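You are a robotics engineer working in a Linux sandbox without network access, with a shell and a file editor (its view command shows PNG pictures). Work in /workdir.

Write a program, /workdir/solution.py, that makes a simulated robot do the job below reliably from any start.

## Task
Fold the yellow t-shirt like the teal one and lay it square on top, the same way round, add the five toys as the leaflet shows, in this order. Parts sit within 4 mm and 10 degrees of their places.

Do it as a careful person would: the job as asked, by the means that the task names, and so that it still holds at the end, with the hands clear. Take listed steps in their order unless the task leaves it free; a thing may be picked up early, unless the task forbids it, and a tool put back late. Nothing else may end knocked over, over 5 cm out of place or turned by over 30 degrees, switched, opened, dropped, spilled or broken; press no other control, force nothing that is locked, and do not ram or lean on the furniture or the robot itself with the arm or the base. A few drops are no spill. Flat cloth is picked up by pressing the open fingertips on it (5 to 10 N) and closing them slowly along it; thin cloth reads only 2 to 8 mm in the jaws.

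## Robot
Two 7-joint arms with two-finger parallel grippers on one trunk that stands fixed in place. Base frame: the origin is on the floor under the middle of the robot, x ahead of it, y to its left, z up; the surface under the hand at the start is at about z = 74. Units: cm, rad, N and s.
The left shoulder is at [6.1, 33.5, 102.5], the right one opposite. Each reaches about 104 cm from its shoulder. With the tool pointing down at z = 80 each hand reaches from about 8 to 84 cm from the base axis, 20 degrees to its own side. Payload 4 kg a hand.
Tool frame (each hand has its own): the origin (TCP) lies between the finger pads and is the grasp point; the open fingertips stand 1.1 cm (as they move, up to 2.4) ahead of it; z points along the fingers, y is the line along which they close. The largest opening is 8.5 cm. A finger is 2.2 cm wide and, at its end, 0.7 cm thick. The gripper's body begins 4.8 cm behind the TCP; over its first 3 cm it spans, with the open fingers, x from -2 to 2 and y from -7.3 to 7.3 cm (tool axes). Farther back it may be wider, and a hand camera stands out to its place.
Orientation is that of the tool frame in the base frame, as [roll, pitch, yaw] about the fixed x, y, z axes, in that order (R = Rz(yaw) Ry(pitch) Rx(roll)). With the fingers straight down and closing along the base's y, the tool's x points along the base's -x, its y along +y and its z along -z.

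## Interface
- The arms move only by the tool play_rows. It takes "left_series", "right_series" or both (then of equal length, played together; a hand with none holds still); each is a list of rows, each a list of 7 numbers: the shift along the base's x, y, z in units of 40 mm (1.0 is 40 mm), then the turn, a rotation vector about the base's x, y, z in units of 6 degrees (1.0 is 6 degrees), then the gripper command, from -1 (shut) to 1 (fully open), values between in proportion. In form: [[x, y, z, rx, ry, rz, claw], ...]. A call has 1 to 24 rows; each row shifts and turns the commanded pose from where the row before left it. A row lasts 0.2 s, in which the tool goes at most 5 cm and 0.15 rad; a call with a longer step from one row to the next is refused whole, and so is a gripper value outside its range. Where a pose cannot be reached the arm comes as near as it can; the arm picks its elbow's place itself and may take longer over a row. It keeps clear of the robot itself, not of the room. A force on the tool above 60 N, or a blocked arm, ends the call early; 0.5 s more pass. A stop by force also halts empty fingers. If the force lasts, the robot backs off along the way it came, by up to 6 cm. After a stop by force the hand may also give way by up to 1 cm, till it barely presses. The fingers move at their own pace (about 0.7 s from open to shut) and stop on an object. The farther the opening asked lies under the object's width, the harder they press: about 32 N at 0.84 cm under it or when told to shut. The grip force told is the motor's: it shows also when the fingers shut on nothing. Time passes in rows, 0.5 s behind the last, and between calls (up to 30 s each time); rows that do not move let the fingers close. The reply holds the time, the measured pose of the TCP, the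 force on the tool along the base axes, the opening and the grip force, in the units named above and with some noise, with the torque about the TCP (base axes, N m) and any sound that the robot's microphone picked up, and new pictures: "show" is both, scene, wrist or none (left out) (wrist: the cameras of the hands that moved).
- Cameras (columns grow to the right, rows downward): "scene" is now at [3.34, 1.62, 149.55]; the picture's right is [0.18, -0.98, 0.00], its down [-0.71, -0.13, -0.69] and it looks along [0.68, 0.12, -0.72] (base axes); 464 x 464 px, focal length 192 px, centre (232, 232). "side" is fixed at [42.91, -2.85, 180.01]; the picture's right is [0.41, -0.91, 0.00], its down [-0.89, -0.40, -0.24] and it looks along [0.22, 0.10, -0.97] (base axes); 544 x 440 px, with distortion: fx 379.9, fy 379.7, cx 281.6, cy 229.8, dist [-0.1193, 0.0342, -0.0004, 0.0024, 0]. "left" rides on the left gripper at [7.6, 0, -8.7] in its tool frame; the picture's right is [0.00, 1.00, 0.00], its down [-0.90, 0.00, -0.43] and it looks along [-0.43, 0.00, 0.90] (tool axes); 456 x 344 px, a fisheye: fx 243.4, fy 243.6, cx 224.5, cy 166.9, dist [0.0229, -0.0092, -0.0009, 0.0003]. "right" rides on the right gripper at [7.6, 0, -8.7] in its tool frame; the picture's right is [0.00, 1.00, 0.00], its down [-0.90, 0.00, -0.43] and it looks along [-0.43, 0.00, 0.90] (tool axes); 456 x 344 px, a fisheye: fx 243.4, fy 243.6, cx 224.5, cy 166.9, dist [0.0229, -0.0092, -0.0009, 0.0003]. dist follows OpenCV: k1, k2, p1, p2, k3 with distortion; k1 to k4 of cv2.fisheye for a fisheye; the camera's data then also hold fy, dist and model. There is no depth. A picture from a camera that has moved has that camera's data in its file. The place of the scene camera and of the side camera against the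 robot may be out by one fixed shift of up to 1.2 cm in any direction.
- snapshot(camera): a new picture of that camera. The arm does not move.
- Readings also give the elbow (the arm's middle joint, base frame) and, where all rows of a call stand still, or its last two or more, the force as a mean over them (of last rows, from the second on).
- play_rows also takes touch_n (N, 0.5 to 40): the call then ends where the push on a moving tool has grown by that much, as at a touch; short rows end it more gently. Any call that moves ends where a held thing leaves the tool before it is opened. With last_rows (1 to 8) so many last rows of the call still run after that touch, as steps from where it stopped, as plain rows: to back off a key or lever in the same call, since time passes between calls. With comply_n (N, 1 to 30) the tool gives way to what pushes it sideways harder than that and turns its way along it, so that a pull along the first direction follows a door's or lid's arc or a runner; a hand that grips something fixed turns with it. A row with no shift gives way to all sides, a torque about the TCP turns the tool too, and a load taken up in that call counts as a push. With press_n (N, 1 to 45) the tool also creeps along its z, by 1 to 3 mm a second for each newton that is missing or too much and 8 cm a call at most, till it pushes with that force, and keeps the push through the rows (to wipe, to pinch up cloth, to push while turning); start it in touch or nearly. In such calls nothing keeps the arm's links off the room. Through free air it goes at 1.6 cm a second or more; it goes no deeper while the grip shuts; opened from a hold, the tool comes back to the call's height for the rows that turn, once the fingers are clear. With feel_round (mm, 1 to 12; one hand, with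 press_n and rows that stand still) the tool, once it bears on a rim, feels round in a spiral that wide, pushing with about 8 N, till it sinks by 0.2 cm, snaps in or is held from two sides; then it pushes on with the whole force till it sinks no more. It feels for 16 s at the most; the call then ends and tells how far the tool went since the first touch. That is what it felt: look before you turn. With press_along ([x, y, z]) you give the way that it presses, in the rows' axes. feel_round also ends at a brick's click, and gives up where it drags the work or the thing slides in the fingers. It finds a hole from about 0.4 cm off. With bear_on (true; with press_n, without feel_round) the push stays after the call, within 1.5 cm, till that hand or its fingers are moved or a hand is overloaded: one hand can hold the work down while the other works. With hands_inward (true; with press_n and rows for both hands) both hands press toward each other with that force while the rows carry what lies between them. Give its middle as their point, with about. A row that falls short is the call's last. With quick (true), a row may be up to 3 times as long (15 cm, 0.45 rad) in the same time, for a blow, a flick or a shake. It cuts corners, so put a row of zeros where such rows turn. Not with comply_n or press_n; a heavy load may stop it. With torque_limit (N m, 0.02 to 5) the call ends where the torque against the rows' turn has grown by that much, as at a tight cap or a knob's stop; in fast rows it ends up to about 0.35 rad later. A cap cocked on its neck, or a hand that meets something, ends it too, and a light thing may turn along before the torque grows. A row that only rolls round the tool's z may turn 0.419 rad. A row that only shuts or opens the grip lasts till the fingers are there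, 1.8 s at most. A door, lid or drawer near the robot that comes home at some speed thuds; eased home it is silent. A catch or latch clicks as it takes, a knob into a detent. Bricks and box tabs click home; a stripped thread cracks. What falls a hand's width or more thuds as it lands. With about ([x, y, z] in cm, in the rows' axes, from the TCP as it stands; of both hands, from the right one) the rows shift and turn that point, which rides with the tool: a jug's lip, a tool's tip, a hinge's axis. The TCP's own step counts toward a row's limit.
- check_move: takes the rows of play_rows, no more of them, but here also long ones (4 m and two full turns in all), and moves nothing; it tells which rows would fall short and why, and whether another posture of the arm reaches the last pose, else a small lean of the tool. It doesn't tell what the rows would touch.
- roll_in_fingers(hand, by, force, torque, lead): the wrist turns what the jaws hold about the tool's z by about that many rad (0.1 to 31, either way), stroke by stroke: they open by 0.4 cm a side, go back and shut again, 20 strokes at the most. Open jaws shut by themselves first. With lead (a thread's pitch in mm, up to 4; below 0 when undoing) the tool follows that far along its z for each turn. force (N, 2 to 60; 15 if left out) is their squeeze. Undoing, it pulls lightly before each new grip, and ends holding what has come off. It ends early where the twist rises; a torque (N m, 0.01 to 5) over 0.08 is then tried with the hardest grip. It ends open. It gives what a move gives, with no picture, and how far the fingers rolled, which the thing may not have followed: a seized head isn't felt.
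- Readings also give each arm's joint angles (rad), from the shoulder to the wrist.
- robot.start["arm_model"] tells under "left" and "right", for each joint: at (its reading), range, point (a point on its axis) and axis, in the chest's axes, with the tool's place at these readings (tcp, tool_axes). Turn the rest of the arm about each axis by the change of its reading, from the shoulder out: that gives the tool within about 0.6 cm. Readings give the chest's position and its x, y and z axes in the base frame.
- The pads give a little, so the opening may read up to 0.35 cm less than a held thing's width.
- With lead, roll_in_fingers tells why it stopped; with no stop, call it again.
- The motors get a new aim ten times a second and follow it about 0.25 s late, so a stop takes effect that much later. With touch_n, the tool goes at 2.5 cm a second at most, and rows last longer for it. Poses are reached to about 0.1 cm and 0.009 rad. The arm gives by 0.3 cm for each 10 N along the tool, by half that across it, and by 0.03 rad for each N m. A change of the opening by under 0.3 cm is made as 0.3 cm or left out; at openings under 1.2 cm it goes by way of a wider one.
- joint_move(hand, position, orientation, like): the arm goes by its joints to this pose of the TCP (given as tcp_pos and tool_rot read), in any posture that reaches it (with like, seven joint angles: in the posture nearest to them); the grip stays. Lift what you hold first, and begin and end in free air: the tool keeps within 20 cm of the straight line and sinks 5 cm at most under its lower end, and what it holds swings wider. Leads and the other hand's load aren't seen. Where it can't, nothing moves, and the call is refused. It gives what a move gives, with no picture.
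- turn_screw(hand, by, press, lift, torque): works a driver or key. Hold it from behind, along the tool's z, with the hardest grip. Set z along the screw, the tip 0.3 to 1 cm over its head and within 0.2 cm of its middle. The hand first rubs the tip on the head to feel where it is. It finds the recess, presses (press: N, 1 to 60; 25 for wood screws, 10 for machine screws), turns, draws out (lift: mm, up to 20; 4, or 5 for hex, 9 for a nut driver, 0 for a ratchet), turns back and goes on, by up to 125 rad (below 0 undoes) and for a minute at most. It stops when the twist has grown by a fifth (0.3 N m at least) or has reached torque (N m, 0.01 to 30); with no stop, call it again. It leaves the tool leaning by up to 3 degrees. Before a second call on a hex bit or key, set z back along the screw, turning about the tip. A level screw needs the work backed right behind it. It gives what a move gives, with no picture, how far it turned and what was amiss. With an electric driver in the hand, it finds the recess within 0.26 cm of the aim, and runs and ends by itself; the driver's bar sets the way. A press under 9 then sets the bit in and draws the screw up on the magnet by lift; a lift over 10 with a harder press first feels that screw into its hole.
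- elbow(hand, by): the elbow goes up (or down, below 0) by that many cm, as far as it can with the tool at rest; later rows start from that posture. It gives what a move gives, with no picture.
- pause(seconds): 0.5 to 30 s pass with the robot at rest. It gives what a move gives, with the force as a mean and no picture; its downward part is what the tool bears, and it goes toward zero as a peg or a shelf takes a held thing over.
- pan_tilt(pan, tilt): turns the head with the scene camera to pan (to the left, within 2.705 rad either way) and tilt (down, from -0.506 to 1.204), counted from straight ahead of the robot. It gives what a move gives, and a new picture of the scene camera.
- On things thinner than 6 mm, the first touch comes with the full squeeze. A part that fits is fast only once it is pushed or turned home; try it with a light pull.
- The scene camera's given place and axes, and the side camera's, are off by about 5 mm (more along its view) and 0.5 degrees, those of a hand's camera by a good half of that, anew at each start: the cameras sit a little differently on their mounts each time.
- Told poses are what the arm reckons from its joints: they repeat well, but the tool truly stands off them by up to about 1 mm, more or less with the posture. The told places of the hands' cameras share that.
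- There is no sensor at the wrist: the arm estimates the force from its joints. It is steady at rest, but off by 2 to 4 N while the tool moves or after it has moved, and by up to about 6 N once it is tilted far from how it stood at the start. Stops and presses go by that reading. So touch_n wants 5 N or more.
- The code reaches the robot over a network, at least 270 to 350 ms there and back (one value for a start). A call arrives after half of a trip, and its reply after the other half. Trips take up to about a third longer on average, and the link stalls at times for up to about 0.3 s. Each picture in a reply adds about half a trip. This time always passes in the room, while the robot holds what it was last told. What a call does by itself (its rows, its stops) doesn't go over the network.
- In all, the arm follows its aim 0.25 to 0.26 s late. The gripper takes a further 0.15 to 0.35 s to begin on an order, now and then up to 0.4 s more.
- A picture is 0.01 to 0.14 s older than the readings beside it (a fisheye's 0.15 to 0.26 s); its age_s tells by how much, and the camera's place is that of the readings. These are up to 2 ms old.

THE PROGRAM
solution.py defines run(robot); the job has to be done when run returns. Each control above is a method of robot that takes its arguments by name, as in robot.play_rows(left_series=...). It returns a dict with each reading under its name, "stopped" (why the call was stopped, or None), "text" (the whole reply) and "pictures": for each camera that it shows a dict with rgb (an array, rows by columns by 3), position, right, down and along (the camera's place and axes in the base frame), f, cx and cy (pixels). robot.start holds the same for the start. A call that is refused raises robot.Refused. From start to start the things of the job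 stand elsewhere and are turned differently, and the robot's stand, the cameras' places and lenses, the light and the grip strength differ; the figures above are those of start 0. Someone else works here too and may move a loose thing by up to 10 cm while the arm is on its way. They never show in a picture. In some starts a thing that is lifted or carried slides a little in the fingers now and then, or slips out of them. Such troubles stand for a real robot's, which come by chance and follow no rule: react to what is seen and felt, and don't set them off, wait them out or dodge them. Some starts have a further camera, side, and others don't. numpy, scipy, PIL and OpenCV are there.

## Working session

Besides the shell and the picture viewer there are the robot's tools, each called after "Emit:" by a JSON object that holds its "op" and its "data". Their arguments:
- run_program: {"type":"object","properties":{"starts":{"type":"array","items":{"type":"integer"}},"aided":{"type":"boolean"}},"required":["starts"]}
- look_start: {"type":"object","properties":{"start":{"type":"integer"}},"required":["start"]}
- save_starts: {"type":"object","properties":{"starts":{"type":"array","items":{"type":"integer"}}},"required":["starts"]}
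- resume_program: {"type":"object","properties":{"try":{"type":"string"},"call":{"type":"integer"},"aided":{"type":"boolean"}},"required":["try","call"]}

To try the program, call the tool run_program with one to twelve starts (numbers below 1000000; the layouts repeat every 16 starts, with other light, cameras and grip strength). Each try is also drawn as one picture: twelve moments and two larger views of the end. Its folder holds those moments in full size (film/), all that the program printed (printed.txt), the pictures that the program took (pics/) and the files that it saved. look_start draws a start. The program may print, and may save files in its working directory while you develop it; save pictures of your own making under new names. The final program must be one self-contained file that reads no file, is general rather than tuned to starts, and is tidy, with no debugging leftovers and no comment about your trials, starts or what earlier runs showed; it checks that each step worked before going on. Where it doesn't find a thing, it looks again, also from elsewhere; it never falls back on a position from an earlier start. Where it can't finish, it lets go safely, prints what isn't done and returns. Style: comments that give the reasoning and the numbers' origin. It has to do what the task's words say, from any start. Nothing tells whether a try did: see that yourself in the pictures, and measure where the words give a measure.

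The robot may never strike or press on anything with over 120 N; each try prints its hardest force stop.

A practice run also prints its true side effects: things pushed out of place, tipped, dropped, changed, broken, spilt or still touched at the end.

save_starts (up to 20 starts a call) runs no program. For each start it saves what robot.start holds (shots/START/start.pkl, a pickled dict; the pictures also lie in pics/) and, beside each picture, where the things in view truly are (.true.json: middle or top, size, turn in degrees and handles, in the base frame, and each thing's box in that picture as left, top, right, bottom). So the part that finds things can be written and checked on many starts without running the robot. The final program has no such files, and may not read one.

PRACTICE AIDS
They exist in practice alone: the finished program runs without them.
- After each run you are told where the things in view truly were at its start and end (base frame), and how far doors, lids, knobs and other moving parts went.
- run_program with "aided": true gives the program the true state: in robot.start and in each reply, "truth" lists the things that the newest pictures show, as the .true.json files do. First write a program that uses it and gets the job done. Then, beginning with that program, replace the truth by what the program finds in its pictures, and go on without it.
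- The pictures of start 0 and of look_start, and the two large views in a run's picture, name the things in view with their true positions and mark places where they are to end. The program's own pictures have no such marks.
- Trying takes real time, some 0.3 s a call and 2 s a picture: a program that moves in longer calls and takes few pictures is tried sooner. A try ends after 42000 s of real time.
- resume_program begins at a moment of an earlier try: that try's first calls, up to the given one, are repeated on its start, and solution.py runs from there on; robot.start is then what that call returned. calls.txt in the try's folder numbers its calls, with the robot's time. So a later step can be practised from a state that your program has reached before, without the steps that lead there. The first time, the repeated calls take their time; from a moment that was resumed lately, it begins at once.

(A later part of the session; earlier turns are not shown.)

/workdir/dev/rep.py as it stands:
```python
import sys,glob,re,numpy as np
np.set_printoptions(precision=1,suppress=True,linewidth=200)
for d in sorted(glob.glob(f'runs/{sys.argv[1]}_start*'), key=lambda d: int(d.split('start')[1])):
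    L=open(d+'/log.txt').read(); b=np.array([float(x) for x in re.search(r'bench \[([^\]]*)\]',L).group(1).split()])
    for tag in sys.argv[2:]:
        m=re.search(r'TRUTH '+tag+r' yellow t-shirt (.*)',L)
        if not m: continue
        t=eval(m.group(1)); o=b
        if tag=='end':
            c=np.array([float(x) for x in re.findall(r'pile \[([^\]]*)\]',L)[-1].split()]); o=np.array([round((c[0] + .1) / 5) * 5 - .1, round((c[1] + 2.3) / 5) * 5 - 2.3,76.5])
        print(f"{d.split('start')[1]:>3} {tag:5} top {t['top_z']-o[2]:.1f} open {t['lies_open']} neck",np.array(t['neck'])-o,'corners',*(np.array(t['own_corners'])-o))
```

Emit:
{"op": "run_program", "data": {"starts": [0,1,4,5,7,8,9,11,12,13,14,15], "aided": true}}

```text
start 0: the program ran to its end; ended at 166 s after 65 calls; force stops 0; side effects: none; picture: runs/010_start0/film.png
truly, at the start (base frame, cm): yellow t-shirt middle [77.9, 41.2, 74.2], its own corners (two of the hem, then the upper outer ends) [[54.2, 25.4, 74.2], [55.4, 58.7, 74.2], [90.2, 66.0, 74.3], [88.5, 15.6, 74.3]], the middle of its top edge [98.1, 40.5, 74.2], 100% lying open; bubble bottle middle [62.8, -26.8, 78.6], turned 46.0 degrees; kaleidoscope middle [76.6, -32.7, 79.2], turned 96.0 degrees; dough tub middle [51.0, -34.8, 77.3], turned 103.0 degrees; sidewalk chalk middle [72.3, -27.2, 78.5], turned -17.0 degrees; bead tube middle [64.9, -35.9, 77.9], turned -39.0 degrees; folded teal t-shirt middle [64.9, -2.3, 75.4], turned -90.0 degrees; gift tray middle [65.0, -5.5, 75.8], turned -90.0 degrees
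truly, at the end (base frame, cm): yellow t-shirt middle [64.4, -2.0, 77.9], its own corners (two of the hem, then the upper outer ends) [[72.4, 0.6, 78.3], [75.2, -5.1, 77.0], [69.5, 1.7, 77.6], [70.6, -5.9, 78.8]], the middle of its top edge [74.9, -4.1, 77.6], 27% lying open; bubble bottle middle [62.8, -26.8, 78.6], turned 46.0 degrees; kaleidoscope middle [76.6, -32.7, 79.2], turned 96.0 degrees; dough tub middle [51.0, -34.8, 77.3], turned 103.0 degrees; sidewalk chalk middle [72.3, -27.2, 78.5], turned -17.0 degrees; bead tube middle [64.9, -35.9, 77.9], turned -39.0 degrees; folded teal t-shirt middle [64.9, -2.3, 75.4], turned -90.0 degrees; gift tray middle [65.0, -5.5, 75.8], turned -90.0 degrees; gift tray leaflet middle [97.6, -9.5, 87.3], turned -102.0 degrees

start 1: the program ran to its end; ended at 169 s after 65 calls; force stops 0; side effects: none; picture: runs/010_start1/film.png
truly, at the start (base frame, cm): yellow t-shirt middle [68.3, 42.2, 74.2], its own corners (two of the hem, then the upper outer ends) [[48.4, 21.8, 74.2], [42.6, 54.6, 74.2], [75.2, 69.1, 74.3], [84.0, 19.4, 74.3]], the middle of its top edge [88.3, 45.8, 74.2], 100% lying open; bubble bottle middle [49.7, -26.0, 78.6], turned -110.0 degrees; kaleidoscope middle [56.4, -28.3, 79.2], turned 142.0 degrees; dough tub middle [55.9, -39.9, 77.3], turned -31.0 degrees; sidewalk chalk middle [44.0, -27.5, 78.5], turned -125.0 degrees; bead tube middle [39.0, -38.1, 77.9], turned -78.0 degrees; folded teal t-shirt middle [54.9, -2.3, 75.4], turned -90.0 degrees; gift tray middle [55.0, -5.5, 75.8], turned -90.0 degrees
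truly, at the end (base frame, cm): yellow t-shirt middle [53.8, -2.2, 78.0], its own corners (two of the hem, then the upper outer ends) [[60.1, 0.9, 77.5], [63.0, -6.6, 78.0], [56.7, 1.3, 79.1], [60.9, -6.0, 78.5]], the middle of its top edge [64.7, -3.4, 76.6], 27% lying open; bubble bottle middle [49.7, -26.0, 78.6], turned -110.0 degrees; kaleidoscope middle [56.4, -28.3, 79.2], turned 142.0 degrees; dough tub middle [55.9, -39.9, 77.3], turned -31.0 degrees; sidewalk chalk middle [44.0, -27.5, 78.5], turned -125.0 degrees; bead tube middle [39.0, -38.1, 77.9], turned -78.0 degrees; folded teal t-shirt middle [54.9, -2.3, 75.4], turned -90.0 degrees; gift tray middle [55.0, -5.5, 75.8], turned -90.0 degrees

start 4: the program ran to its end; ended at 158 s after 65 calls; force stops 0; side effects: none; picture: runs/010_start4/film.png
truly, at the start (base frame, cm): yellow t-shirt middle [65.6, 42.5, 74.2], its own corners (two of the hem, then the upper outer ends) [[42.8, 25.4, 74.2], [42.1, 58.6, 74.2], [76.5, 68.0, 74.3], [77.7, 17.6, 74.3]], the middle of its top edge [85.9, 43.0, 74.2], 100% lying open; bubble bottle middle [55.7, -39.6, 78.6], turned -25.0 degrees; kaleidoscope middle [64.1, -25.6, 79.2], turned 54.0 degrees; dough tub middle [46.0, -35.2, 77.3], turned 38.0 degrees; sidewalk chalk middle [70.8, -31.2, 78.5], turned 23.0 degrees; bead tube middle [55.1, -27.9, 77.9], turned 155.0 degrees; folded teal t-shirt middle [54.9, -2.3, 75.4], turned -90.0 degrees; gift tray middle [55.0, -5.5, 75.8], turned -90.0 degrees
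truly, at the end (base frame, cm): yellow t-shirt middle [53.6, -3.0, 78.1], its own corners (two of the hem, then the upper outer ends) [[60.5, -0.2, 77.7], [62.6, -3.7, 78.0], [57.5, -0.1, 78.1], [60.6, -7.1, 79.6]], the middle of its top edge [64.7, -5.8, 76.7], 26% lying open; bubble bottle middle [55.7, -39.6, 78.6], turned -25.0 degrees; kaleidoscope middle [64.1, -25.6, 79.2], turned 54.0 degrees; dough tub middle [46.0, -35.2, 77.3], turned 38.0 degrees; sidewalk chalk middle [70.8, -31.2, 78.5], turned 23.0 degrees; bead tube middle [55.1, -27.9, 77.9], turned 155.0 degrees; folded teal t-shirt middle [54.9, -2.3, 75.4], turned -90.0 degrees; gift tray middle [55.0, -5.5, 75.8], turned -90.0 degrees

start 5: the program ran to its end; ended at 169 s after 64 calls; force stops 0; side effects: none; picture: runs/010_start5/film.png
truly, at the start (base frame, cm): yellow t-shirt middle [72.8, 36.1, 74.2], its own corners (two of the hem, then the upper outer ends) [[50.2, 18.8, 74.2], [49.1, 52.0, 74.2], [83.5, 61.7, 74.3], [85.1, 11.3, 74.3]], the middle of its top edge [93.1, 36.8, 74.2], 100% lying open; bubble bottle middle [75.5, -45.8, 78.6], turned 70.0 degrees; kaleidoscope middle [46.2, -46.8, 79.2], turned 7.0 degrees; dough tub middle [58.5, -46.2, 77.3], turned 87.0 degrees; sidewalk chalk middle [54.5, -39.2, 78.5], turned -77.0 degrees; bead tube middle [73.0, -38.0, 77.9], turned 54.0 degrees; folded teal t-shirt middle [59.9, -12.3, 75.4], turned -90.0 degrees; gift tray middle [60.0, -15.5, 75.8], turned -90.0 degrees
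truly, at the end (base frame, cm): yellow t-shirt middle [58.7, -13.5, 78.4], its own corners (two of the hem, then the upper outer ends) [[64.6, -6.6, 76.6], [66.7, -15.7, 76.6], [65.3, -8.0, 76.6], [62.9, -17.1, 80.1]], the middle of its top edge [69.9, -14.0, 76.6], 26% lying open; bubble bottle middle [75.5, -45.8, 78.6], turned 70.0 degrees; kaleidoscope middle [46.2, -46.8, 79.2], turned 7.0 degrees; dough tub middle [58.5, -46.2, 77.3], turned 87.0 degrees; sidewalk chalk middle [54.5, -39.2, 78.5], turned -77.0 degrees; bead tube middle [73.0, -38.0, 77.9], turned 54.0 degrees; folded teal t-shirt middle [59.9, -12.3, 75.4], turned -90.0 degrees; gift tray middle [60.0, -15.5, 75.8], turned -90.0 degrees; gift tray leaflet middle [90.3, -21.0, 87.3], turned -92.0 degrees

start 7: the program ran to its end; ended at 90 s after 35 calls; force stops 0; side effects: gift shirt is still touched; picture: runs/010_start7/film.png
truly, at the start (base frame, cm): yellow t-shirt middle [67.6, 33.2, 74.2], its own corners (two of the hem, then the upper outer ends) [[45.0, 15.9, 74.2], [44.0, 49.2, 74.2], [78.3, 58.8, 74.3], [79.8, 8.4, 74.3]], the middle of its top edge [87.9, 33.9, 74.2], 100% lying open; bubble bottle middle [54.6, -42.5, 78.6], turned 127.0 degrees; kaleidoscope middle [58.4, -35.6, 79.2], turned 28.0 degrees; dough tub middle [60.9, -50.2, 77.3], turned -94.0 degrees; sidewalk chalk middle [44.7, -46.5, 78.5], turned -154.0 degrees; bead tube middle [77.0, -47.9, 77.9], turned -77.0 degrees; folded teal t-shirt middle [59.9, -12.3, 75.4], turned -90.0 degrees; gift tray middle [60.0, -15.5, 75.8], turned -90.0 degrees; smoke stack middle [79.0, -74.5, 75.5], turned -90.0 degrees
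truly, at the end (base frame, cm): yellow t-shirt middle [69.1, 21.9, 74.6], its own corners (two of the hem, then the upper outer ends) [[46.9, 31.7, 75.1], [46.0, 18.4, 74.2], [80.9, 25.6, 74.1], [81.6, 35.0, 75.8]], the middle of its top edge [88.7, 19.6, 74.2], 67% lying open; bubble bottle middle [54.6, -42.5, 78.6], turned 127.0 degrees; kaleidoscope middle [58.4, -35.6, 79.2], turned 28.0 degrees; dough tub middle [60.9, -50.2, 77.3], turned -94.0 degrees; sidewalk chalk middle [44.7, -46.5, 78.5], turned -154.0 degrees; bead tube middle [77.0, -47.9, 77.9], turned -77.0 degrees; folded teal t-shirt middle [59.9, -12.3, 75.4], turned -90.0 degrees
FAILED a move fell short (out of reach)

start 8: the program ran to its end; ended at 169 s after 64 calls; force stops 0; side effects: none; picture: runs/010_start8/film.png
truly, at the start (base frame, cm): yellow t-shirt middle [66.7, 29.1, 74.2], its own corners (two of the hem, then the upper outer ends) [[42.9, 13.4, 74.2], [44.3, 46.7, 74.2], [79.2, 53.8, 74.3], [77.1, 3.4, 74.3]], the middle of its top edge [87.0, 28.3, 74.2], 100% lying open; bubble bottle middle [53.3, -46.8, 78.6], turned 110.0 degrees; kaleidoscope middle [63.5, -40.4, 79.2], turned -35.0 degrees; dough tub middle [65.3, -48.2, 77.3], turned 132.0 degrees; sidewalk chalk middle [65.1, -34.8, 78.5], turned 180.0 degrees; bead tube middle [46.2, -48.8, 77.9], turned 55.0 degrees; folded teal t-shirt middle [59.9, -12.3, 75.4], turned -90.0 degrees; gift tray middle [60.0, -15.5, 75.8], turned -90.0 degrees; smoke stack middle [79.0, -74.5, 75.5], turned -90.0 degrees; engine boiler middle [72.0, -81.8, 76.7], turned -84.0 degrees
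truly, at the end (base frame, cm): yellow t-shirt middle [58.6, -11.9, 78.0], its own corners (two of the hem, then the upper outer ends) [[65.6, -11.3, 77.6], [68.4, -16.3, 77.0], [61.4, -9.2, 77.9], [65.4, -17.9, 78.9]], the middle of its top edge [70.0, -13.9, 76.6], 25% lying open; bubble bottle middle [53.3, -46.8, 78.6], turned 110.0 degrees; kaleidoscope middle [63.5, -40.4, 79.2], turned -35.0 degrees; dough tub middle [65.3, -48.2, 77.3], turned 132.0 degrees; sidewalk chalk middle [65.1, -34.8, 78.5], turned 180.0 degrees; bead tube middle [46.2, -48.8, 77.9], turned 55.0 degrees; folded teal t-shirt middle [59.9, -12.3, 75.4], turned -90.0 degrees; gift tray middle [60.0, -15.5, 75.8], turned -90.0 degrees

start 9: the program ran to its end; ended at 182 s after 64 calls; force stops 0; side effects: none; picture: runs/010_start9/film.png
truly, at the start (base frame, cm): yellow t-shirt middle [73.8, 36.0, 74.2], its own corners (two of the hem, then the upper outer ends) [[50.2, 20.0, 74.2], [51.1, 53.3, 74.2], [86.0, 60.9, 74.3], [84.5, 10.5, 74.3]], the middle of its top edge [94.1, 35.4, 74.2], 100% lying open; bubble bottle middle [50.0, -30.4, 78.6], turned 4.0 degrees; kaleidoscope middle [59.1, -33.3, 79.2], turned 80.0 degrees; dough tub middle [64.9, -41.5, 77.3], turned -106.0 degrees; sidewalk chalk middle [72.1, -37.7, 78.5], turned -121.0 degrees; bead tube middle [79.3, -43.6, 77.9], turned -14.0 degrees; folded teal t-shirt middle [59.9, -7.3, 75.4], turned -90.0 degrees; gift tray middle [60.0, -10.5, 75.8], turned -90.0 degrees
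truly, at the end (base frame, cm): yellow t-shirt middle [59.3, -7.0, 78.1], its own corners (two of the hem, then the upper outer ends) [[66.4, -0.7, 76.9], [66.4, -5.8, 76.9], [64.4, -5.1, 77.9], [64.9, -13.2, 78.6]], the middle of its top edge [70.4, -8.2, 76.6], 26% lying open; bubble bottle middle [50.0, -30.4, 78.6], turned 4.0 degrees; kaleidoscope middle [59.1, -33.3, 79.2], turned 80.0 degrees; dough tub middle [64.9, -41.5, 77.3], turned -106.0 degrees; sidewalk chalk middle [72.1, -37.7, 78.5], turned -121.0 degrees; bead tube middle [79.3, -43.6, 77.9], turned -14.0 degrees; folded teal t-shirt middle [59.9, -7.3, 75.4], turned -90.0 degrees; gift tray middle [60.0, -10.5, 75.8], turned -90.0 degrees; gift tray leaflet middle [91.7, -16.9, 87.3], turned -84.0 degrees

start 11: the program ran to its end; ended at 167 s after 64 calls; force stops 0; side effects: none; picture: runs/010_start11/film.png
truly, at the start (base frame, cm): yellow t-shirt middle [75.4, 28.4, 74.2], its own corners (two of the hem, then the upper outer ends) [[51.4, 13.0, 74.2], [53.1, 46.2, 74.2], [88.2, 53.0, 74.3], [85.6, 2.6, 74.3]], the middle of its top edge [95.7, 27.3, 74.2], 100% lying open; bubble bottle middle [51.1, -45.7, 78.6], turned -57.0 degrees; kaleidoscope middle [71.0, -46.6, 79.2], turned 56.0 degrees; dough tub middle [60.4, -43.6, 77.3], turned -53.0 degrees; sidewalk chalk middle [50.8, -52.1, 78.5], turned -1.0 degrees; bead tube middle [67.7, -55.6, 77.9], turned 83.0 degrees; folded teal t-shirt middle [64.9, -17.3, 75.4], turned -90.0 degrees; gift tray middle [65.0, -20.5, 75.8], turned -90.0 degrees
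truly, at the end (base frame, cm): yellow t-shirt middle [64.1, -17.8, 77.8], its own corners (two of the hem, then the upper outer ends) [[71.3, -13.3, 76.9], [73.6, -23.5, 77.3], [68.7, -13.8, 78.2], [72.5, -20.4, 77.8]], the middle of its top edge [75.1, -20.0, 76.6], 29% lying open; bubble bottle middle [51.1, -45.7, 78.6], turned -57.0 degrees; kaleidoscope middle [71.0, -46.6, 79.2], turned 56.0 degrees; dough tub middle [60.4, -43.6, 77.3], turned -53.0 degrees; sidewalk chalk middle [50.8, -52.1, 78.5], turned -1.0 degrees; bead tube middle [67.7, -55.6, 77.9], turned 83.0 degrees; folded teal t-shirt middle [64.9, -17.3, 75.4], turned -90.0 degrees; gift tray middle [65.0, -20.5, 75.8], turned -90.0 degrees

start 12: the program ran to its end; ended at 171 s after 65 calls; force stops 0; side effects: none; picture: runs/010_start12/film.png
truly, at the start (base frame, cm): yellow t-shirt middle [56.4, 43.8, 74.2], its own corners (two of the hem, then the upper outer ends) [[32.2, 28.7, 74.2], [34.4, 61.9, 74.2], [69.5, 68.2, 74.3], [66.2, 17.9, 74.3]], the middle of its top edge [76.6, 42.4, 74.2], 100% lying open; bubble bottle middle [36.9, -30.4, 78.6], turned 52.0 degrees; kaleidoscope middle [43.7, -30.7, 79.2], turned -13.0 degrees; dough tub middle [63.3, -26.4, 77.3], turned -156.0 degrees; sidewalk chalk middle [59.1, -33.3, 78.5], turned 97.0 degrees; bead tube middle [53.4, -26.1, 77.9], turned -117.0 degrees; folded teal t-shirt middle [49.9, -2.3, 75.4], turned -90.0 degrees; gift tray middle [50.0, -5.5, 75.8], turned -90.0 degrees
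truly, at the end (base frame, cm): yellow t-shirt middle [48.6, -2.6, 78.1], its own corners (two of the hem, then the upper outer ends) [[56.1, 0.5, 77.2], [58.5, -4.6, 78.1], [51.8, 1.3, 78.2], [54.8, -6.3, 78.1]], the middle of its top edge [60.1, -5.0, 77.5], 25% lying open; bubble bottle middle [36.9, -30.4, 78.6], turned 52.0 degrees; kaleidoscope middle [43.7, -30.7, 79.2], turned -13.0 degrees; dough tub middle [63.3, -26.4, 77.3], turned -156.0 degrees; sidewalk chalk middle [59.1, -33.3, 78.5], turned 97.0 degrees; bead tube middle [53.4, -26.1, 77.9], turned -117.0 degrees; folded teal t-shirt middle [49.9, -2.3, 75.4], turned -90.0 degrees; gift tray middle [50.0, -5.5, 75.8], turned -90.0 degrees

start 13: the program ran to its end; ended at 171 s after 66 calls; force stops 0; side effects: none; picture: runs/010_start13/film.png
truly, at the start (base frame, cm): yellow t-shirt middle [59.9, 46.6, 74.2], its own corners (two of the hem, then the upper outer ends) [[37.0, 29.6, 74.2], [36.5, 62.9, 74.2], [71.0, 72.0, 74.3], [71.7, 21.6, 74.3]], the middle of its top edge [80.2, 46.9, 74.2], 100% lying open; bubble bottle middle [72.1, -35.1, 78.6], turned -16.0 degrees; kaleidoscope middle [52.8, -26.3, 79.2], turned -175.0 degrees; dough tub middle [38.7, -28.2, 77.3], turned -15.0 degrees; sidewalk chalk middle [35.4, -34.0, 78.5], turned 68.0 degrees; bead tube middle [59.8, -30.8, 77.9], turned 9.0 degrees; folded teal t-shirt middle [49.9, 2.7, 75.4], turned -90.0 degrees; gift tray middle [50.0, -0.5, 75.8], turned -90.0 degrees; gift tray leaflet middle [82.0, -7.7, 87.3], turned -108.0 degrees
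truly, at the end (base frame, cm): yellow t-shirt middle [48.6, 2.9, 77.9], its own corners (two of the hem, then the upper outer ends) [[56.1, 7.7, 77.1], [58.3, 0.8, 77.3], [52.3, 7.6, 77.6], [56.4, 0.2, 79.0]], the middle of its top edge [59.7, 1.1, 76.6], 28% lying open; bubble bottle middle [72.1, -35.1, 78.6], turned -16.0 degrees; kaleidoscope middle [52.8, -26.3, 79.2], turned -175.0 degrees; dough tub middle [38.7, -28.2, 77.3], turned -15.0 degrees; sidewalk chalk middle [35.4, -34.0, 78.5], turned 68.0 degrees; bead tube middle [59.8, -30.8, 77.9], turned 9.0 degrees; folded teal t-shirt middle [49.9, 2.7, 75.4], turned -90.0 degrees; gift tray middle [50.0, -0.5, 75.8], turned -90.0 degrees

start 14: the program ran to its end; ended at 165 s after 64 calls; force stops 0; side effects: none; picture: runs/010_start14/film.png
truly, at the start (base frame, cm): yellow t-shirt middle [58.8, 33.3, 74.2], its own corners (two of the hem, then the upper outer ends) [[38.1, 13.7, 74.2], [33.6, 46.6, 74.2], [66.7, 59.9, 74.3], [73.6, 9.9, 74.3]], the middle of its top edge [78.9, 36.1, 74.2], 100% lying open; bubble bottle middle [58.5, -50.2, 78.6], turned -57.0 degrees; kaleidoscope middle [61.1, -36.0, 79.2], turned -2.0 degrees; dough tub middle [41.4, -36.5, 77.3], turned 140.0 degrees; sidewalk chalk middle [34.9, -37.6, 78.5], turned 15.0 degrees; bead tube middle [50.1, -44.8, 77.9], turned 120.0 degrees; folded teal t-shirt middle [49.9, -12.3, 75.4], turned -90.0 degrees; smoke stack middle [69.0, -74.5, 75.5], turned -90.0 degrees; gift tray middle [50.0, -15.5, 75.8], turned -90.0 degrees; engine boiler middle [62.0, -81.8, 76.7], turned -84.0 degrees; gift tray leaflet middle [82.6, -24.2, 87.3], turned -99.0 degrees; engine cab middle [70.0, -82.5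, 76.3], turned -98.0 degrees
truly, at the end (base frame, cm): yellow t-shirt middle [49.3, -13.4, 78.3], its own corners (two of the hem, then the upper outer ends) [[54.5, -6.6, 76.9], [58.0, -12.6, 76.6], [56.8, -6.3, 76.6], [54.0, -17.3, 79.0]], the middle of its top edge [60.8, -15.1, 76.6], 26% lying open; bubble bottle middle [58.5, -50.2, 78.6], turned -57.0 degrees; kaleidoscope middle [61.1, -36.0, 79.2], turned -2.0 degrees; dough tub middle [41.4, -36.5, 77.3], turned 140.0 degrees; sidewalk chalk middle [34.9, -37.6, 78.5], turned 15.0 degrees; bead tube middle [50.1, -44.8, 77.9], turned 120.0 degrees; folded teal t-shirt middle [49.9, -12.3, 75.4], turned -90.0 degrees; gift tray middle [50.0, -15.5, 75.8], turned -90.0 degrees

start 15: the program ran to its end; ended at 164 s after 64 calls; force stops 0; side effects: none; picture: runs/010_start15/film.png
truly, at the start (base frame, cm): yellow t-shirt middle [64.4, 29.7, 74.2], its own corners (two of the hem, then the upper outer ends) [[43.2, 10.6, 74.2], [39.6, 43.7, 74.2], [73.1, 56.0, 74.3], [78.5, 5.9, 74.3]], the middle of its top edge [84.6, 31.9, 74.2], 100% lying open; bubble bottle middle [48.7, -44.6, 78.6], turned 177.0 degrees; kaleidoscope middle [68.2, -49.3, 79.2], turned 10.0 degrees; dough tub middle [41.5, -48.0, 77.3], turned 76.0 degrees; sidewalk chalk middle [71.7, -43.6, 78.5], turned 67.0 degrees; bead tube middle [57.5, -47.8, 77.9], turned -150.0 degrees; folded teal t-shirt middle [54.9, -17.3, 75.4], turned -90.0 degrees; gift tray middle [55.0, -20.5, 75.8], turned -90.0 degrees
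truly, at the end (base frame, cm): yellow t-shirt middle [54.1, -17.2, 78.0], its own corners (two of the hem, then the upper outer ends) [[59.8, -12.2, 78.4], [62.9, -18.2, 77.1], [57.8, -13.0, 78.2], [61.7, -20.8, 78.4]], the middle of its top edge [66.1, -18.3, 76.6], 28% lying open; bubble bottle middle [48.7, -44.6, 78.6], turned 177.0 degrees; kaleidoscope middle [68.2, -49.3, 79.2], turned 10.0 degrees; dough tub middle [41.5, -48.0, 77.3], turned 76.0 degrees; sidewalk chalk middle [71.7, -43.6, 78.5], turned 67.0 degrees; bead tube middle [57.5, -47.8, 77.9], turned -150.0 degrees; folded teal t-shirt middle [54.9, -17.3, 75.4], turned -90.0 degrees; gift tray middle [55.0, -20.5, 75.8], turned -90.0 degrees
```

```bash
cd /workdir; python dev/stage.py 010 end_right pile 6; python dev/stage.py 010 tuck_left table 6; python dev/stage.py 010 flip_left table 6; python dev/rep.py 010 end; grep -H -E "strip|short|stopped" runs/010_start*/log.txt | sed 's/runs.010_//; s/.log.txt//'; tail -3 runs/010_start7/joints.txt
```

```text
  0 end   top 4.2 open 0.27 neck [10.  -1.8  1.1] corners [7.5 2.9 1.8] [10.3 -2.8  0.5] [4.6 4.  1.1] [ 5.7 -3.6  2.3]
  1 end   top 4.0 open 0.27 neck [ 9.8 -1.1  0.1] corners [5.2 3.2 1. ] [ 8.1 -4.3  1.5] [1.8 3.6 2.6] [ 6.  -3.7  2. ]
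  4 end   top 4.4 open 0.26 neck [ 9.8 -3.5  0.2] corners [5.6 2.1 1.2] [ 7.7 -1.4  1.5] [2.6 2.2 1.6] [ 5.7 -4.8  3.1]
  5 end   top 4.9 open 0.26 neck [10.  -1.7  0.1] corners [4.7 5.7 0.1] [ 6.8 -3.4  0.1] [5.4 4.3 0.1] [ 3.  -4.8  3.6]
  8 end   top 4.3 open 0.25 neck [10.1 -1.6  0.1] corners [5.7 1.  1.1] [ 8.5 -4.   0.5] [1.5 3.1 1.4] [ 5.5 -5.6  2.4]
  9 end   top 4.5 open 0.26 neck [10.5 -0.9  0.1] corners [6.5 6.6 0.4] [6.5 1.5 0.4] [4.5 2.2 1.4] [ 5.  -5.9  2.1]
 11 end   top 3.7 open 0.29 neck [10.2 -2.7  0.1] corners [6.4 4.  0.4] [ 8.7 -6.2  0.8] [3.8 3.5 1.7] [ 7.6 -3.1  1.3]
 12 end   top 4.4 open 0.25 neck [10.2 -2.7  1. ] corners [6.2 2.8 0.7] [ 8.6 -2.3  1.6] [1.9 3.6 1.7] [ 4.9 -4.   1.6]
 13 end   top 3.8 open 0.28 neck [ 9.8 -1.6  0.1] corners [6.2 5.  0.6] [ 8.4 -1.9  0.8] [2.4 4.9 1.1] [ 6.5 -2.5  2.5]
 14 end   top 4.9 open 0.26 neck [10.9 -2.8  0.1] corners [4.6 5.7 0.4] [ 8.1 -0.3  0.1] [6.9 6.  0.1] [ 4.1 -5.   2.5]
 15 end   top 4.5 open 0.28 neck [11.2 -1.   0.1] corners [4.9 5.1 1.9] [ 8.  -0.9  0.6] [2.9 4.3 1.7] [ 6.8 -3.5  1.9]
start0:strip True [40.96  6.6 ] off -0.03 yaw 0.74 width [17.2  16.4  16.2  16.2  16.   17.   16.36]
start1:strip True [41.07  6.6 ] off 0.14 yaw 0.65 width [17.   17.   16.8  16.8  16.4  16.4  16.73]
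start11:strip True [40.1  6.2] off -0.47 yaw 0.3 width [16.7 16.3 16.  16.  15.4 17.  16.4]
start12:strip True [40.07  7.6 ] off -1.23 yaw 2.0 width [15.8 16.2 16.  15.8 15.6 17.6 16.8]
start13:strip True [39.42  7.  ] off -0.41 yaw 1.03 width [16.62 16.6  16.6  16.2  16.   16.8  17.6 ]
start14:strip True [42.53  7.6 ] off -0.35 yaw 2.5 width [16.33 15.67 14.4  14.   14.33 16.33 16.  ]
start15:strip True [40.06  7.  ] off -0.24 yaw 0.92 width [17.2 17.4 17.  16.  15.8 16.8 16.8]
start4:strip True [40.26  6.6 ] off -0.06 yaw -0.3 width [16.4 16.2 16.4 16.4 16.2 16.6 16.8]
start5:strip True [41.64  7.8 ] off 0.28 yaw 0.51 width [16.2  15.6  15.2  15.   15.   16.64 17.4 ]
start7:  short [] [{'left': array([85.9, 27.3, 76.7]), 'right': array([49.7, 27.7, 76.8])}]
start8:strip True [40.11  5.4 ] off -0.79 yaw 1.04 width [16.   15.4  15.4  15.   15.4  15.85 16.2 ]
start9:strip True [41.06  7.6 ] off -0.82 yaw 1.44 width [16.   15.4  15.4  15.   14.8  17.26 15.8 ]
79.8 3 l [85.8, 27.3, 76.6] [0.04, 1.23, -0.13, 0.7, 0.2, 0.85, -0.17] [46.0, 32.0, 116.0] [-2.5, -1.2, 6.2] r [48.6, 27.2, 76.6] [1.29, 1.11, 0.15, 1.34, -1.84, -0.57, 1.04] [17.0, 3.0, 121.0] [-0.8, -4.0, 8.1] 
88.0 10 l [86.0, 27.3, 76.8] [0.04, 1.23, -0.13, 0.7, 0.2, 0.85, -0.17] [46.0, 32.0, 116.0] [-1.2, -0.7, 9.7] r [48.6, 27.4, 76.7] [1.3, 1.11, 0.16, 1.34, -1.83, -0.56, 1.02] [17.0, 3.0, 121.0] [0.5, -1.4, 9.9] 
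89.6 4 l [85.6, 27.3, 77.6] [0.04, 1.22, -0.13, 0.69, 0.2, 0.88, -0.17] [46.0, 32.0, 117.0] [0.4, -1.3, -4.2] r [48.5, 26.9, 78.1] [1.28, 1.08, 0.12, 1.35, -1.86, -0.59, 1.08] [17.0, 2.0, 122.0] [-0.1, -2.2, -1.0] 
```

View /workdir/view/end_right.png

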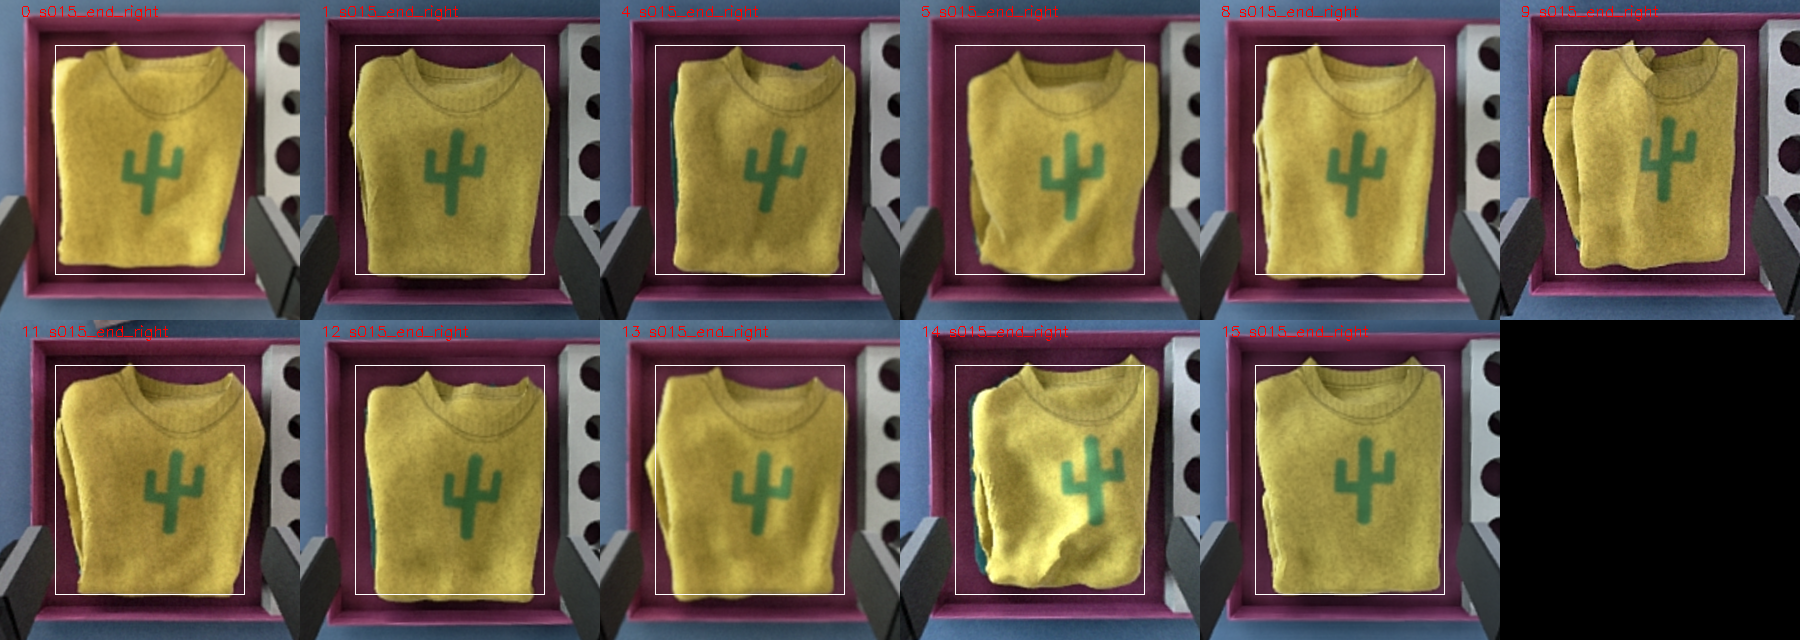

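View /workdir/view/tuck_left.png

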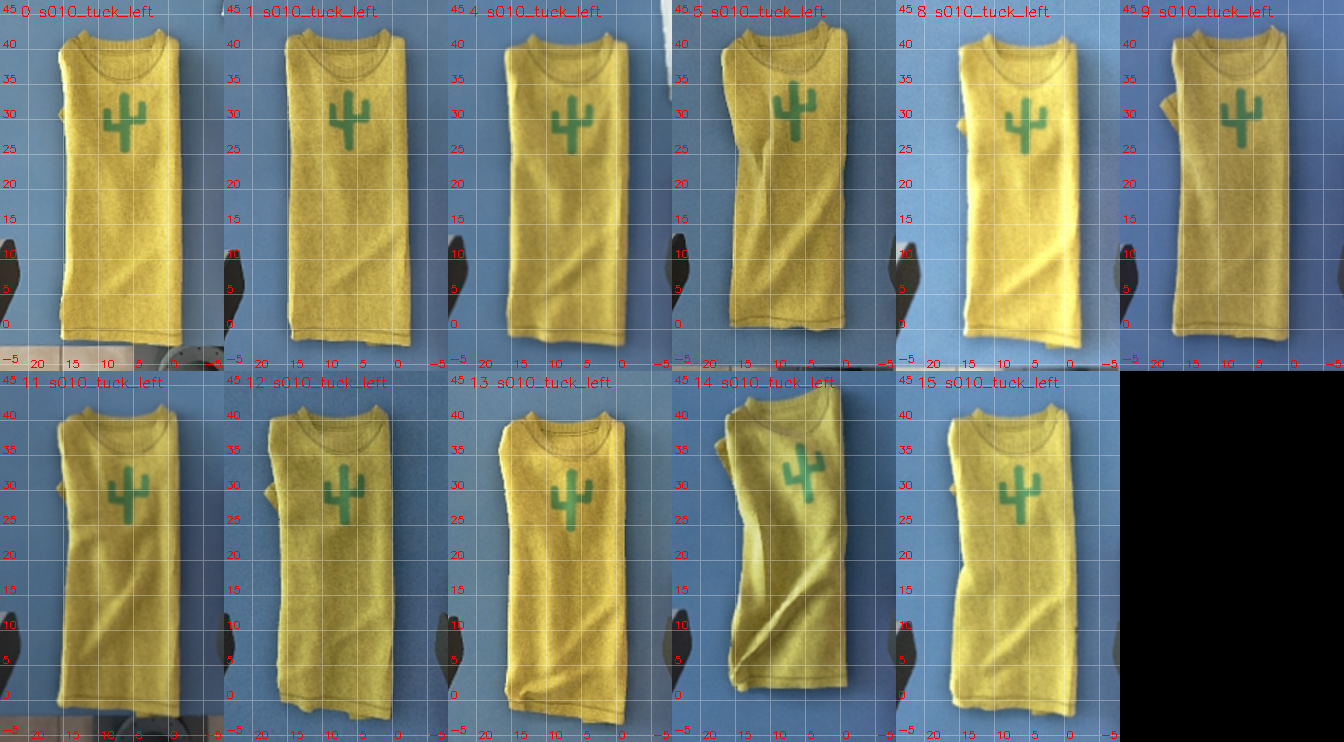

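```bash
cd /workdir; for k in 0 1 4 5 7 8 9 11 12 13 14 15; do echo "$k $(grep -E '^shut' runs/010_start$k/log.txt | awk '{for(i=1;i<=NF;i++) if($i ~ /\]$/) printf "%s ", $(i+1); printf "| "}') $(grep -E '^(apex|apex2|hang|laid) ' runs/010_start$k/log.txt | awk '{printf "%s ", $1; for(i=1;i<=NF;i++) if($i ~ /\]$/) printf "%s ", $(i+1); printf "| "}') $(grep -E '^(heading|flipped)' runs/010_start$k/log.txt | tr '\n' ' ')"; done; python dev/stage.py 010 endC_left 60,60,400,290 4; python dev/rep.py 010 flip tuck
```

```text
0 0.29 0.48 | 0.6 0.43 | 0.76 0.79 |  apex 0.29 0.43 | laid 0.29 0.43 | apex2 0.36 0.4 | laid 0.36 0.4 | hang 0.68 0.72 | laid 0.68 0.72 |  flipped True [40.77  7.  ] -0.8 [ 0.28 -1.46] heading 25 
1 0.36 0.36 | 0.44 0.4 | 0.76 0.71 |  apex 0.36 0.32 | laid 0.36 0.32 | apex2 0.4 0.4 | laid 0.4 0.4 | hang 0.71 0.63 | laid 0.67 0.63 |  flipped True [41.19  6.6 ] -0.6 [ 0.14 -1.65] heading 25 
4 0.51 0.61 | 0.38 0.58 | 0.8 0.67 |  apex 0.32 0.32 | laid 0.32 0.32 | apex2 0.38 0.32 | laid 0.38 0.32 | hang 0.7 0.64 | laid 0.67 0.64 |  flipped True [40.16  7.  ] -0.4 [ 0.14 -0.75] heading 25 
5 0.28 0.4 | 0.33 0.2 | 0.72 0.72 |  apex 0.28 0.4 | laid 0.28 0.4 | apex2 0.33 0.2 | laid 0.33 0.2 | hang 0.65 0.68 | laid 0.65 0.65 |  flipped True [41.15  8.2 ] -0.0 [ 0.26 -0.46] heading 15 
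7 0.32 0.32 | 0.45 0.4 |  apex 0.32 0.29 | laid 0.32 0.29 |  flipped True [41.18  8.  ] 0.5 [-0.12 -0.63] heading 15 
8 0.32 0.35 | 0.43 0.43 | 0.75 0.72 |  apex 0.29 0.35 | laid 0.29 0.35 | apex2 0.41 0.43 | laid 0.41 0.43 | hang 0.72 0.64 | laid 0.72 0.64 |  flipped True [39.99  6.4 ] -0.4 [-0.13 -1.52] heading 15 
9 0.42 0.49 | 0.49 0.3 | 0.8 0.76 |  apex 0.34 0.27 | laid 0.34 0.27 | apex2 0.46 0.3 | laid 0.46 0.3 | hang 0.72 0.68 | laid 0.72 0.68 |  flipped True [40.88  7.8 ] -0.0 [ 0.44 -0.55] heading 15 
11 0.19 0.45 | 0.45 0.29 | 0.7 0.7 |  apex 0.19 0.38 | laid 0.19 0.38 | apex2 0.45 0.29 | laid 0.45 0.29 | hang 0.67 0.67 | laid 0.67 0.67 |  flipped True [40.   6.8] -0.4 [-0.19 -1.64] heading 5 
12 0.35 0.35 | 0.35 0.4 | 0.8 0.85 |  apex 0.2 0.35 | laid 0.2 0.35 | apex2 0.35 0.4 | laid 0.35 0.4 | hang 0.68 0.75 | laid 0.68 0.72 |  flipped True [39.98  8.2 ] -0.4 [-0.16 -0.64] heading 25 
13 0.18 0.3 | 0.37 0.37 | 0.67 0.67 |  apex 0.18 0.3 | laid 0.18 0.3 | apex2 0.37 0.33 | laid 0.37 0.33 | hang 0.63 0.63 | laid 0.63 0.63 |  flipped True [39.62  7.2 ] -1.0 [-1.6 -2.7] heading 35 
14 0.41 0.2 | 0.37 0.48 | 0.75 0.88 |  apex 0.41 0.2 | laid 0.41 0.2 | apex2 0.37 0.27 | laid 0.37 0.27 | hang 0.68 0.75 | laid 0.68 0.71 |  flipped True [41.29  7.2 ] 1.2 [-0.52  0.  ] heading 15 
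15 0.35 0.32 | 0.55 0.35 | 0.75 0.67 |  apex 0.32 0.32 | laid 0.32 0.32 | apex2 0.52 0.35 | laid 0.52 0.35 | hang 0.67 0.64 | laid 0.67 0.64 |  flipped True [39.71  7.6 ] -0.0 [ 0.09 -0.39] heading 25 
  0 flip  top 3.3 open 0.69 neck [40.6  7.3  0.2] corners [ 0.5 19.4  1.8] [-1.8  9.1  0.2] [33.7 15.2  0.1] [32.5 26.3  1.4]
  0 tuck  top 2.8 open 0.47 neck [40.9  6.9  0.2] corners [-0.9  9.4  0.2] [-2.3  5.5  0.2] [31.5 15.2  0.3] [33.6  0.9  0.5]
  1 flip  top 2.3 open 0.71 neck [41.7  6.8  0.2] corners [ 0.2 21.8  1.5] [-0.8  9.2  0.2] [34.1 15.4  0.1] [33.3 26.2  1.5]
  1 tuck  top 2.6 open 0.48 neck [41.6  6.8  0.2] corners [-0.2  7.9  0.2] [-1.9  3.9  0.2] [32.4 14.5  0.2] [34.2  0.6  0.5]
  4 flip  top 3.2 open 0.71 neck [40.5  6.9  0.2] corners [ 0.3 20.2  2.3] [-2.4  7.1  0.2] [33.  15.5  0.1] [33.5 26.5  1.5]
  4 tuck  top 2.8 open 0.49 neck [40.8  6.6  0.2] corners [-0.7  9.1  0.5] [-2.2  6.   0.2] [31.9 14.4  0.2] [34.   1.5  0.5]
  5 flip  top 3.1 open 0.68 neck [41.1  8.2  0.2] corners [ 0.1 19.7  1.8] [-1.4  8.6  0.2] [33.6 15.9  0.1] [33.  25.7  1.5]
  5 tuck  top 3.8 open 0.47 neck [41.8  7.9  0.2] corners [ 1.1 14.6  0.2] [0.2 7.8 0.2] [35.1 15.7  0.1] [33.8  3.8  1. ]
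  7 flip  top 3.1 open 0.71 neck [41.8  7.7  0.2] corners [ 0.4 21.4  2.4] [-0.9  6.7  0.2] [34.3 14.5  0.1] [34.3 26.1  1.7]
  8 flip  top 2.8 open 0.74 neck [40.5  6.6  0.2] corners [ 0.7 21.4  2.7] [-3.1  6.   0.2] [31.9 14.7  0.2] [33.2 27.4  2. ]
  8 tuck  top 3.0 open 0.48 neck [40.7  5.5  0.2] corners [-0.3  5.4  0.1] [-3.4  2.6  0.2] [30.2 14.9  0.2] [34.6  0.1  0.9]
  9 flip  top 3.1 open 0.7 neck [41.7  7.8  0.2] corners [ 0.7 21.5  2.7] [-0.6  8.9  0.2] [34.7 15.5  0.1] [35.3 25.3  2.1]
  9 tuck  top 3.0 open 0.47 neck [42.   7.5  0.2] corners [-0.3 11.2  0.2] [-1.1  8.3  0.2] [33.4 17.7  0.2] [35.   2.3  1.2]
 11 flip  top 2.9 open 0.71 neck [40.6  6.4  0.2] corners [ 0.1 20.4  2.1] [-2.3  7.1  0.2] [32.7 14.3  0.1] [34.  25.7  1.7]
 11 tuck  top 3.0 open 0.48 neck [40.8  5.9  0.2] corners [-0.6  8.9  0.2] [-2.8  4.5  0.2] [31.3 15.2  0.4] [34.7  1.2  0.8]
 12 flip  top 3.3 open 0.7 neck [40.2  7.8  0.2] corners [ 1.  19.3  2. ] [-3.5  4.5  0.2] [30.9 14.8  0.1] [33.3 25.2  2.2]
 12 tuck  top 2.9 open 0.48 neck [40.3  7.2  0.2] corners [ 1.8 15.7  0.3] [-3.2  5.7  0.2] [30.5 17.4  0.2] [33.6  4.7  0.5]
 13 flip  top 3.1 open 0.74 neck [40.   7.1  0.2] corners [ 0.  21.   2.9] [-3.   2.9  0.1] [32.7 11.2  0.1] [34.8 24.9  1.5]
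 13 tuck  top 2.8 open 0.49 neck [39.9  6.6  0.2] corners [-1.   9.1  0.2] [-3.4  4.5  0.2] [30.6 15.   0.1] [32.7  3.3  0.5]
 14 flip  top 3.7 open 0.67 neck [42.   7.   0.2] corners [ 1.5 18.2  0.9] [-0.6  5.9  0.2] [33.9 16.6  0.1] [34.8 26.1  0.8]
 14 tuck  top 3.3 open 0.45 neck [43.5  7.3  0.2] corners [ 1.4 14.4  0.2] [ 2.4 10.2  0.2] [37.5 17.2  0.4] [34.7  1.9  0.8]
 15 flip  top 3.2 open 0.69 neck [40.8  7.2  0.2] corners [ 1.  20.1  2.2] [-1.6  6.9  0.2] [33.8 15.1  0.1] [33.7 25.9  1.3]
 15 tuck  top 3.1 open 0.49 neck [41.2  6.8  0.2] corners [-0.2 10.1  0.8] [-1.9  4.7  0.2] [31.8 15.6  0.1] [34.7  2.2  0.6]
```

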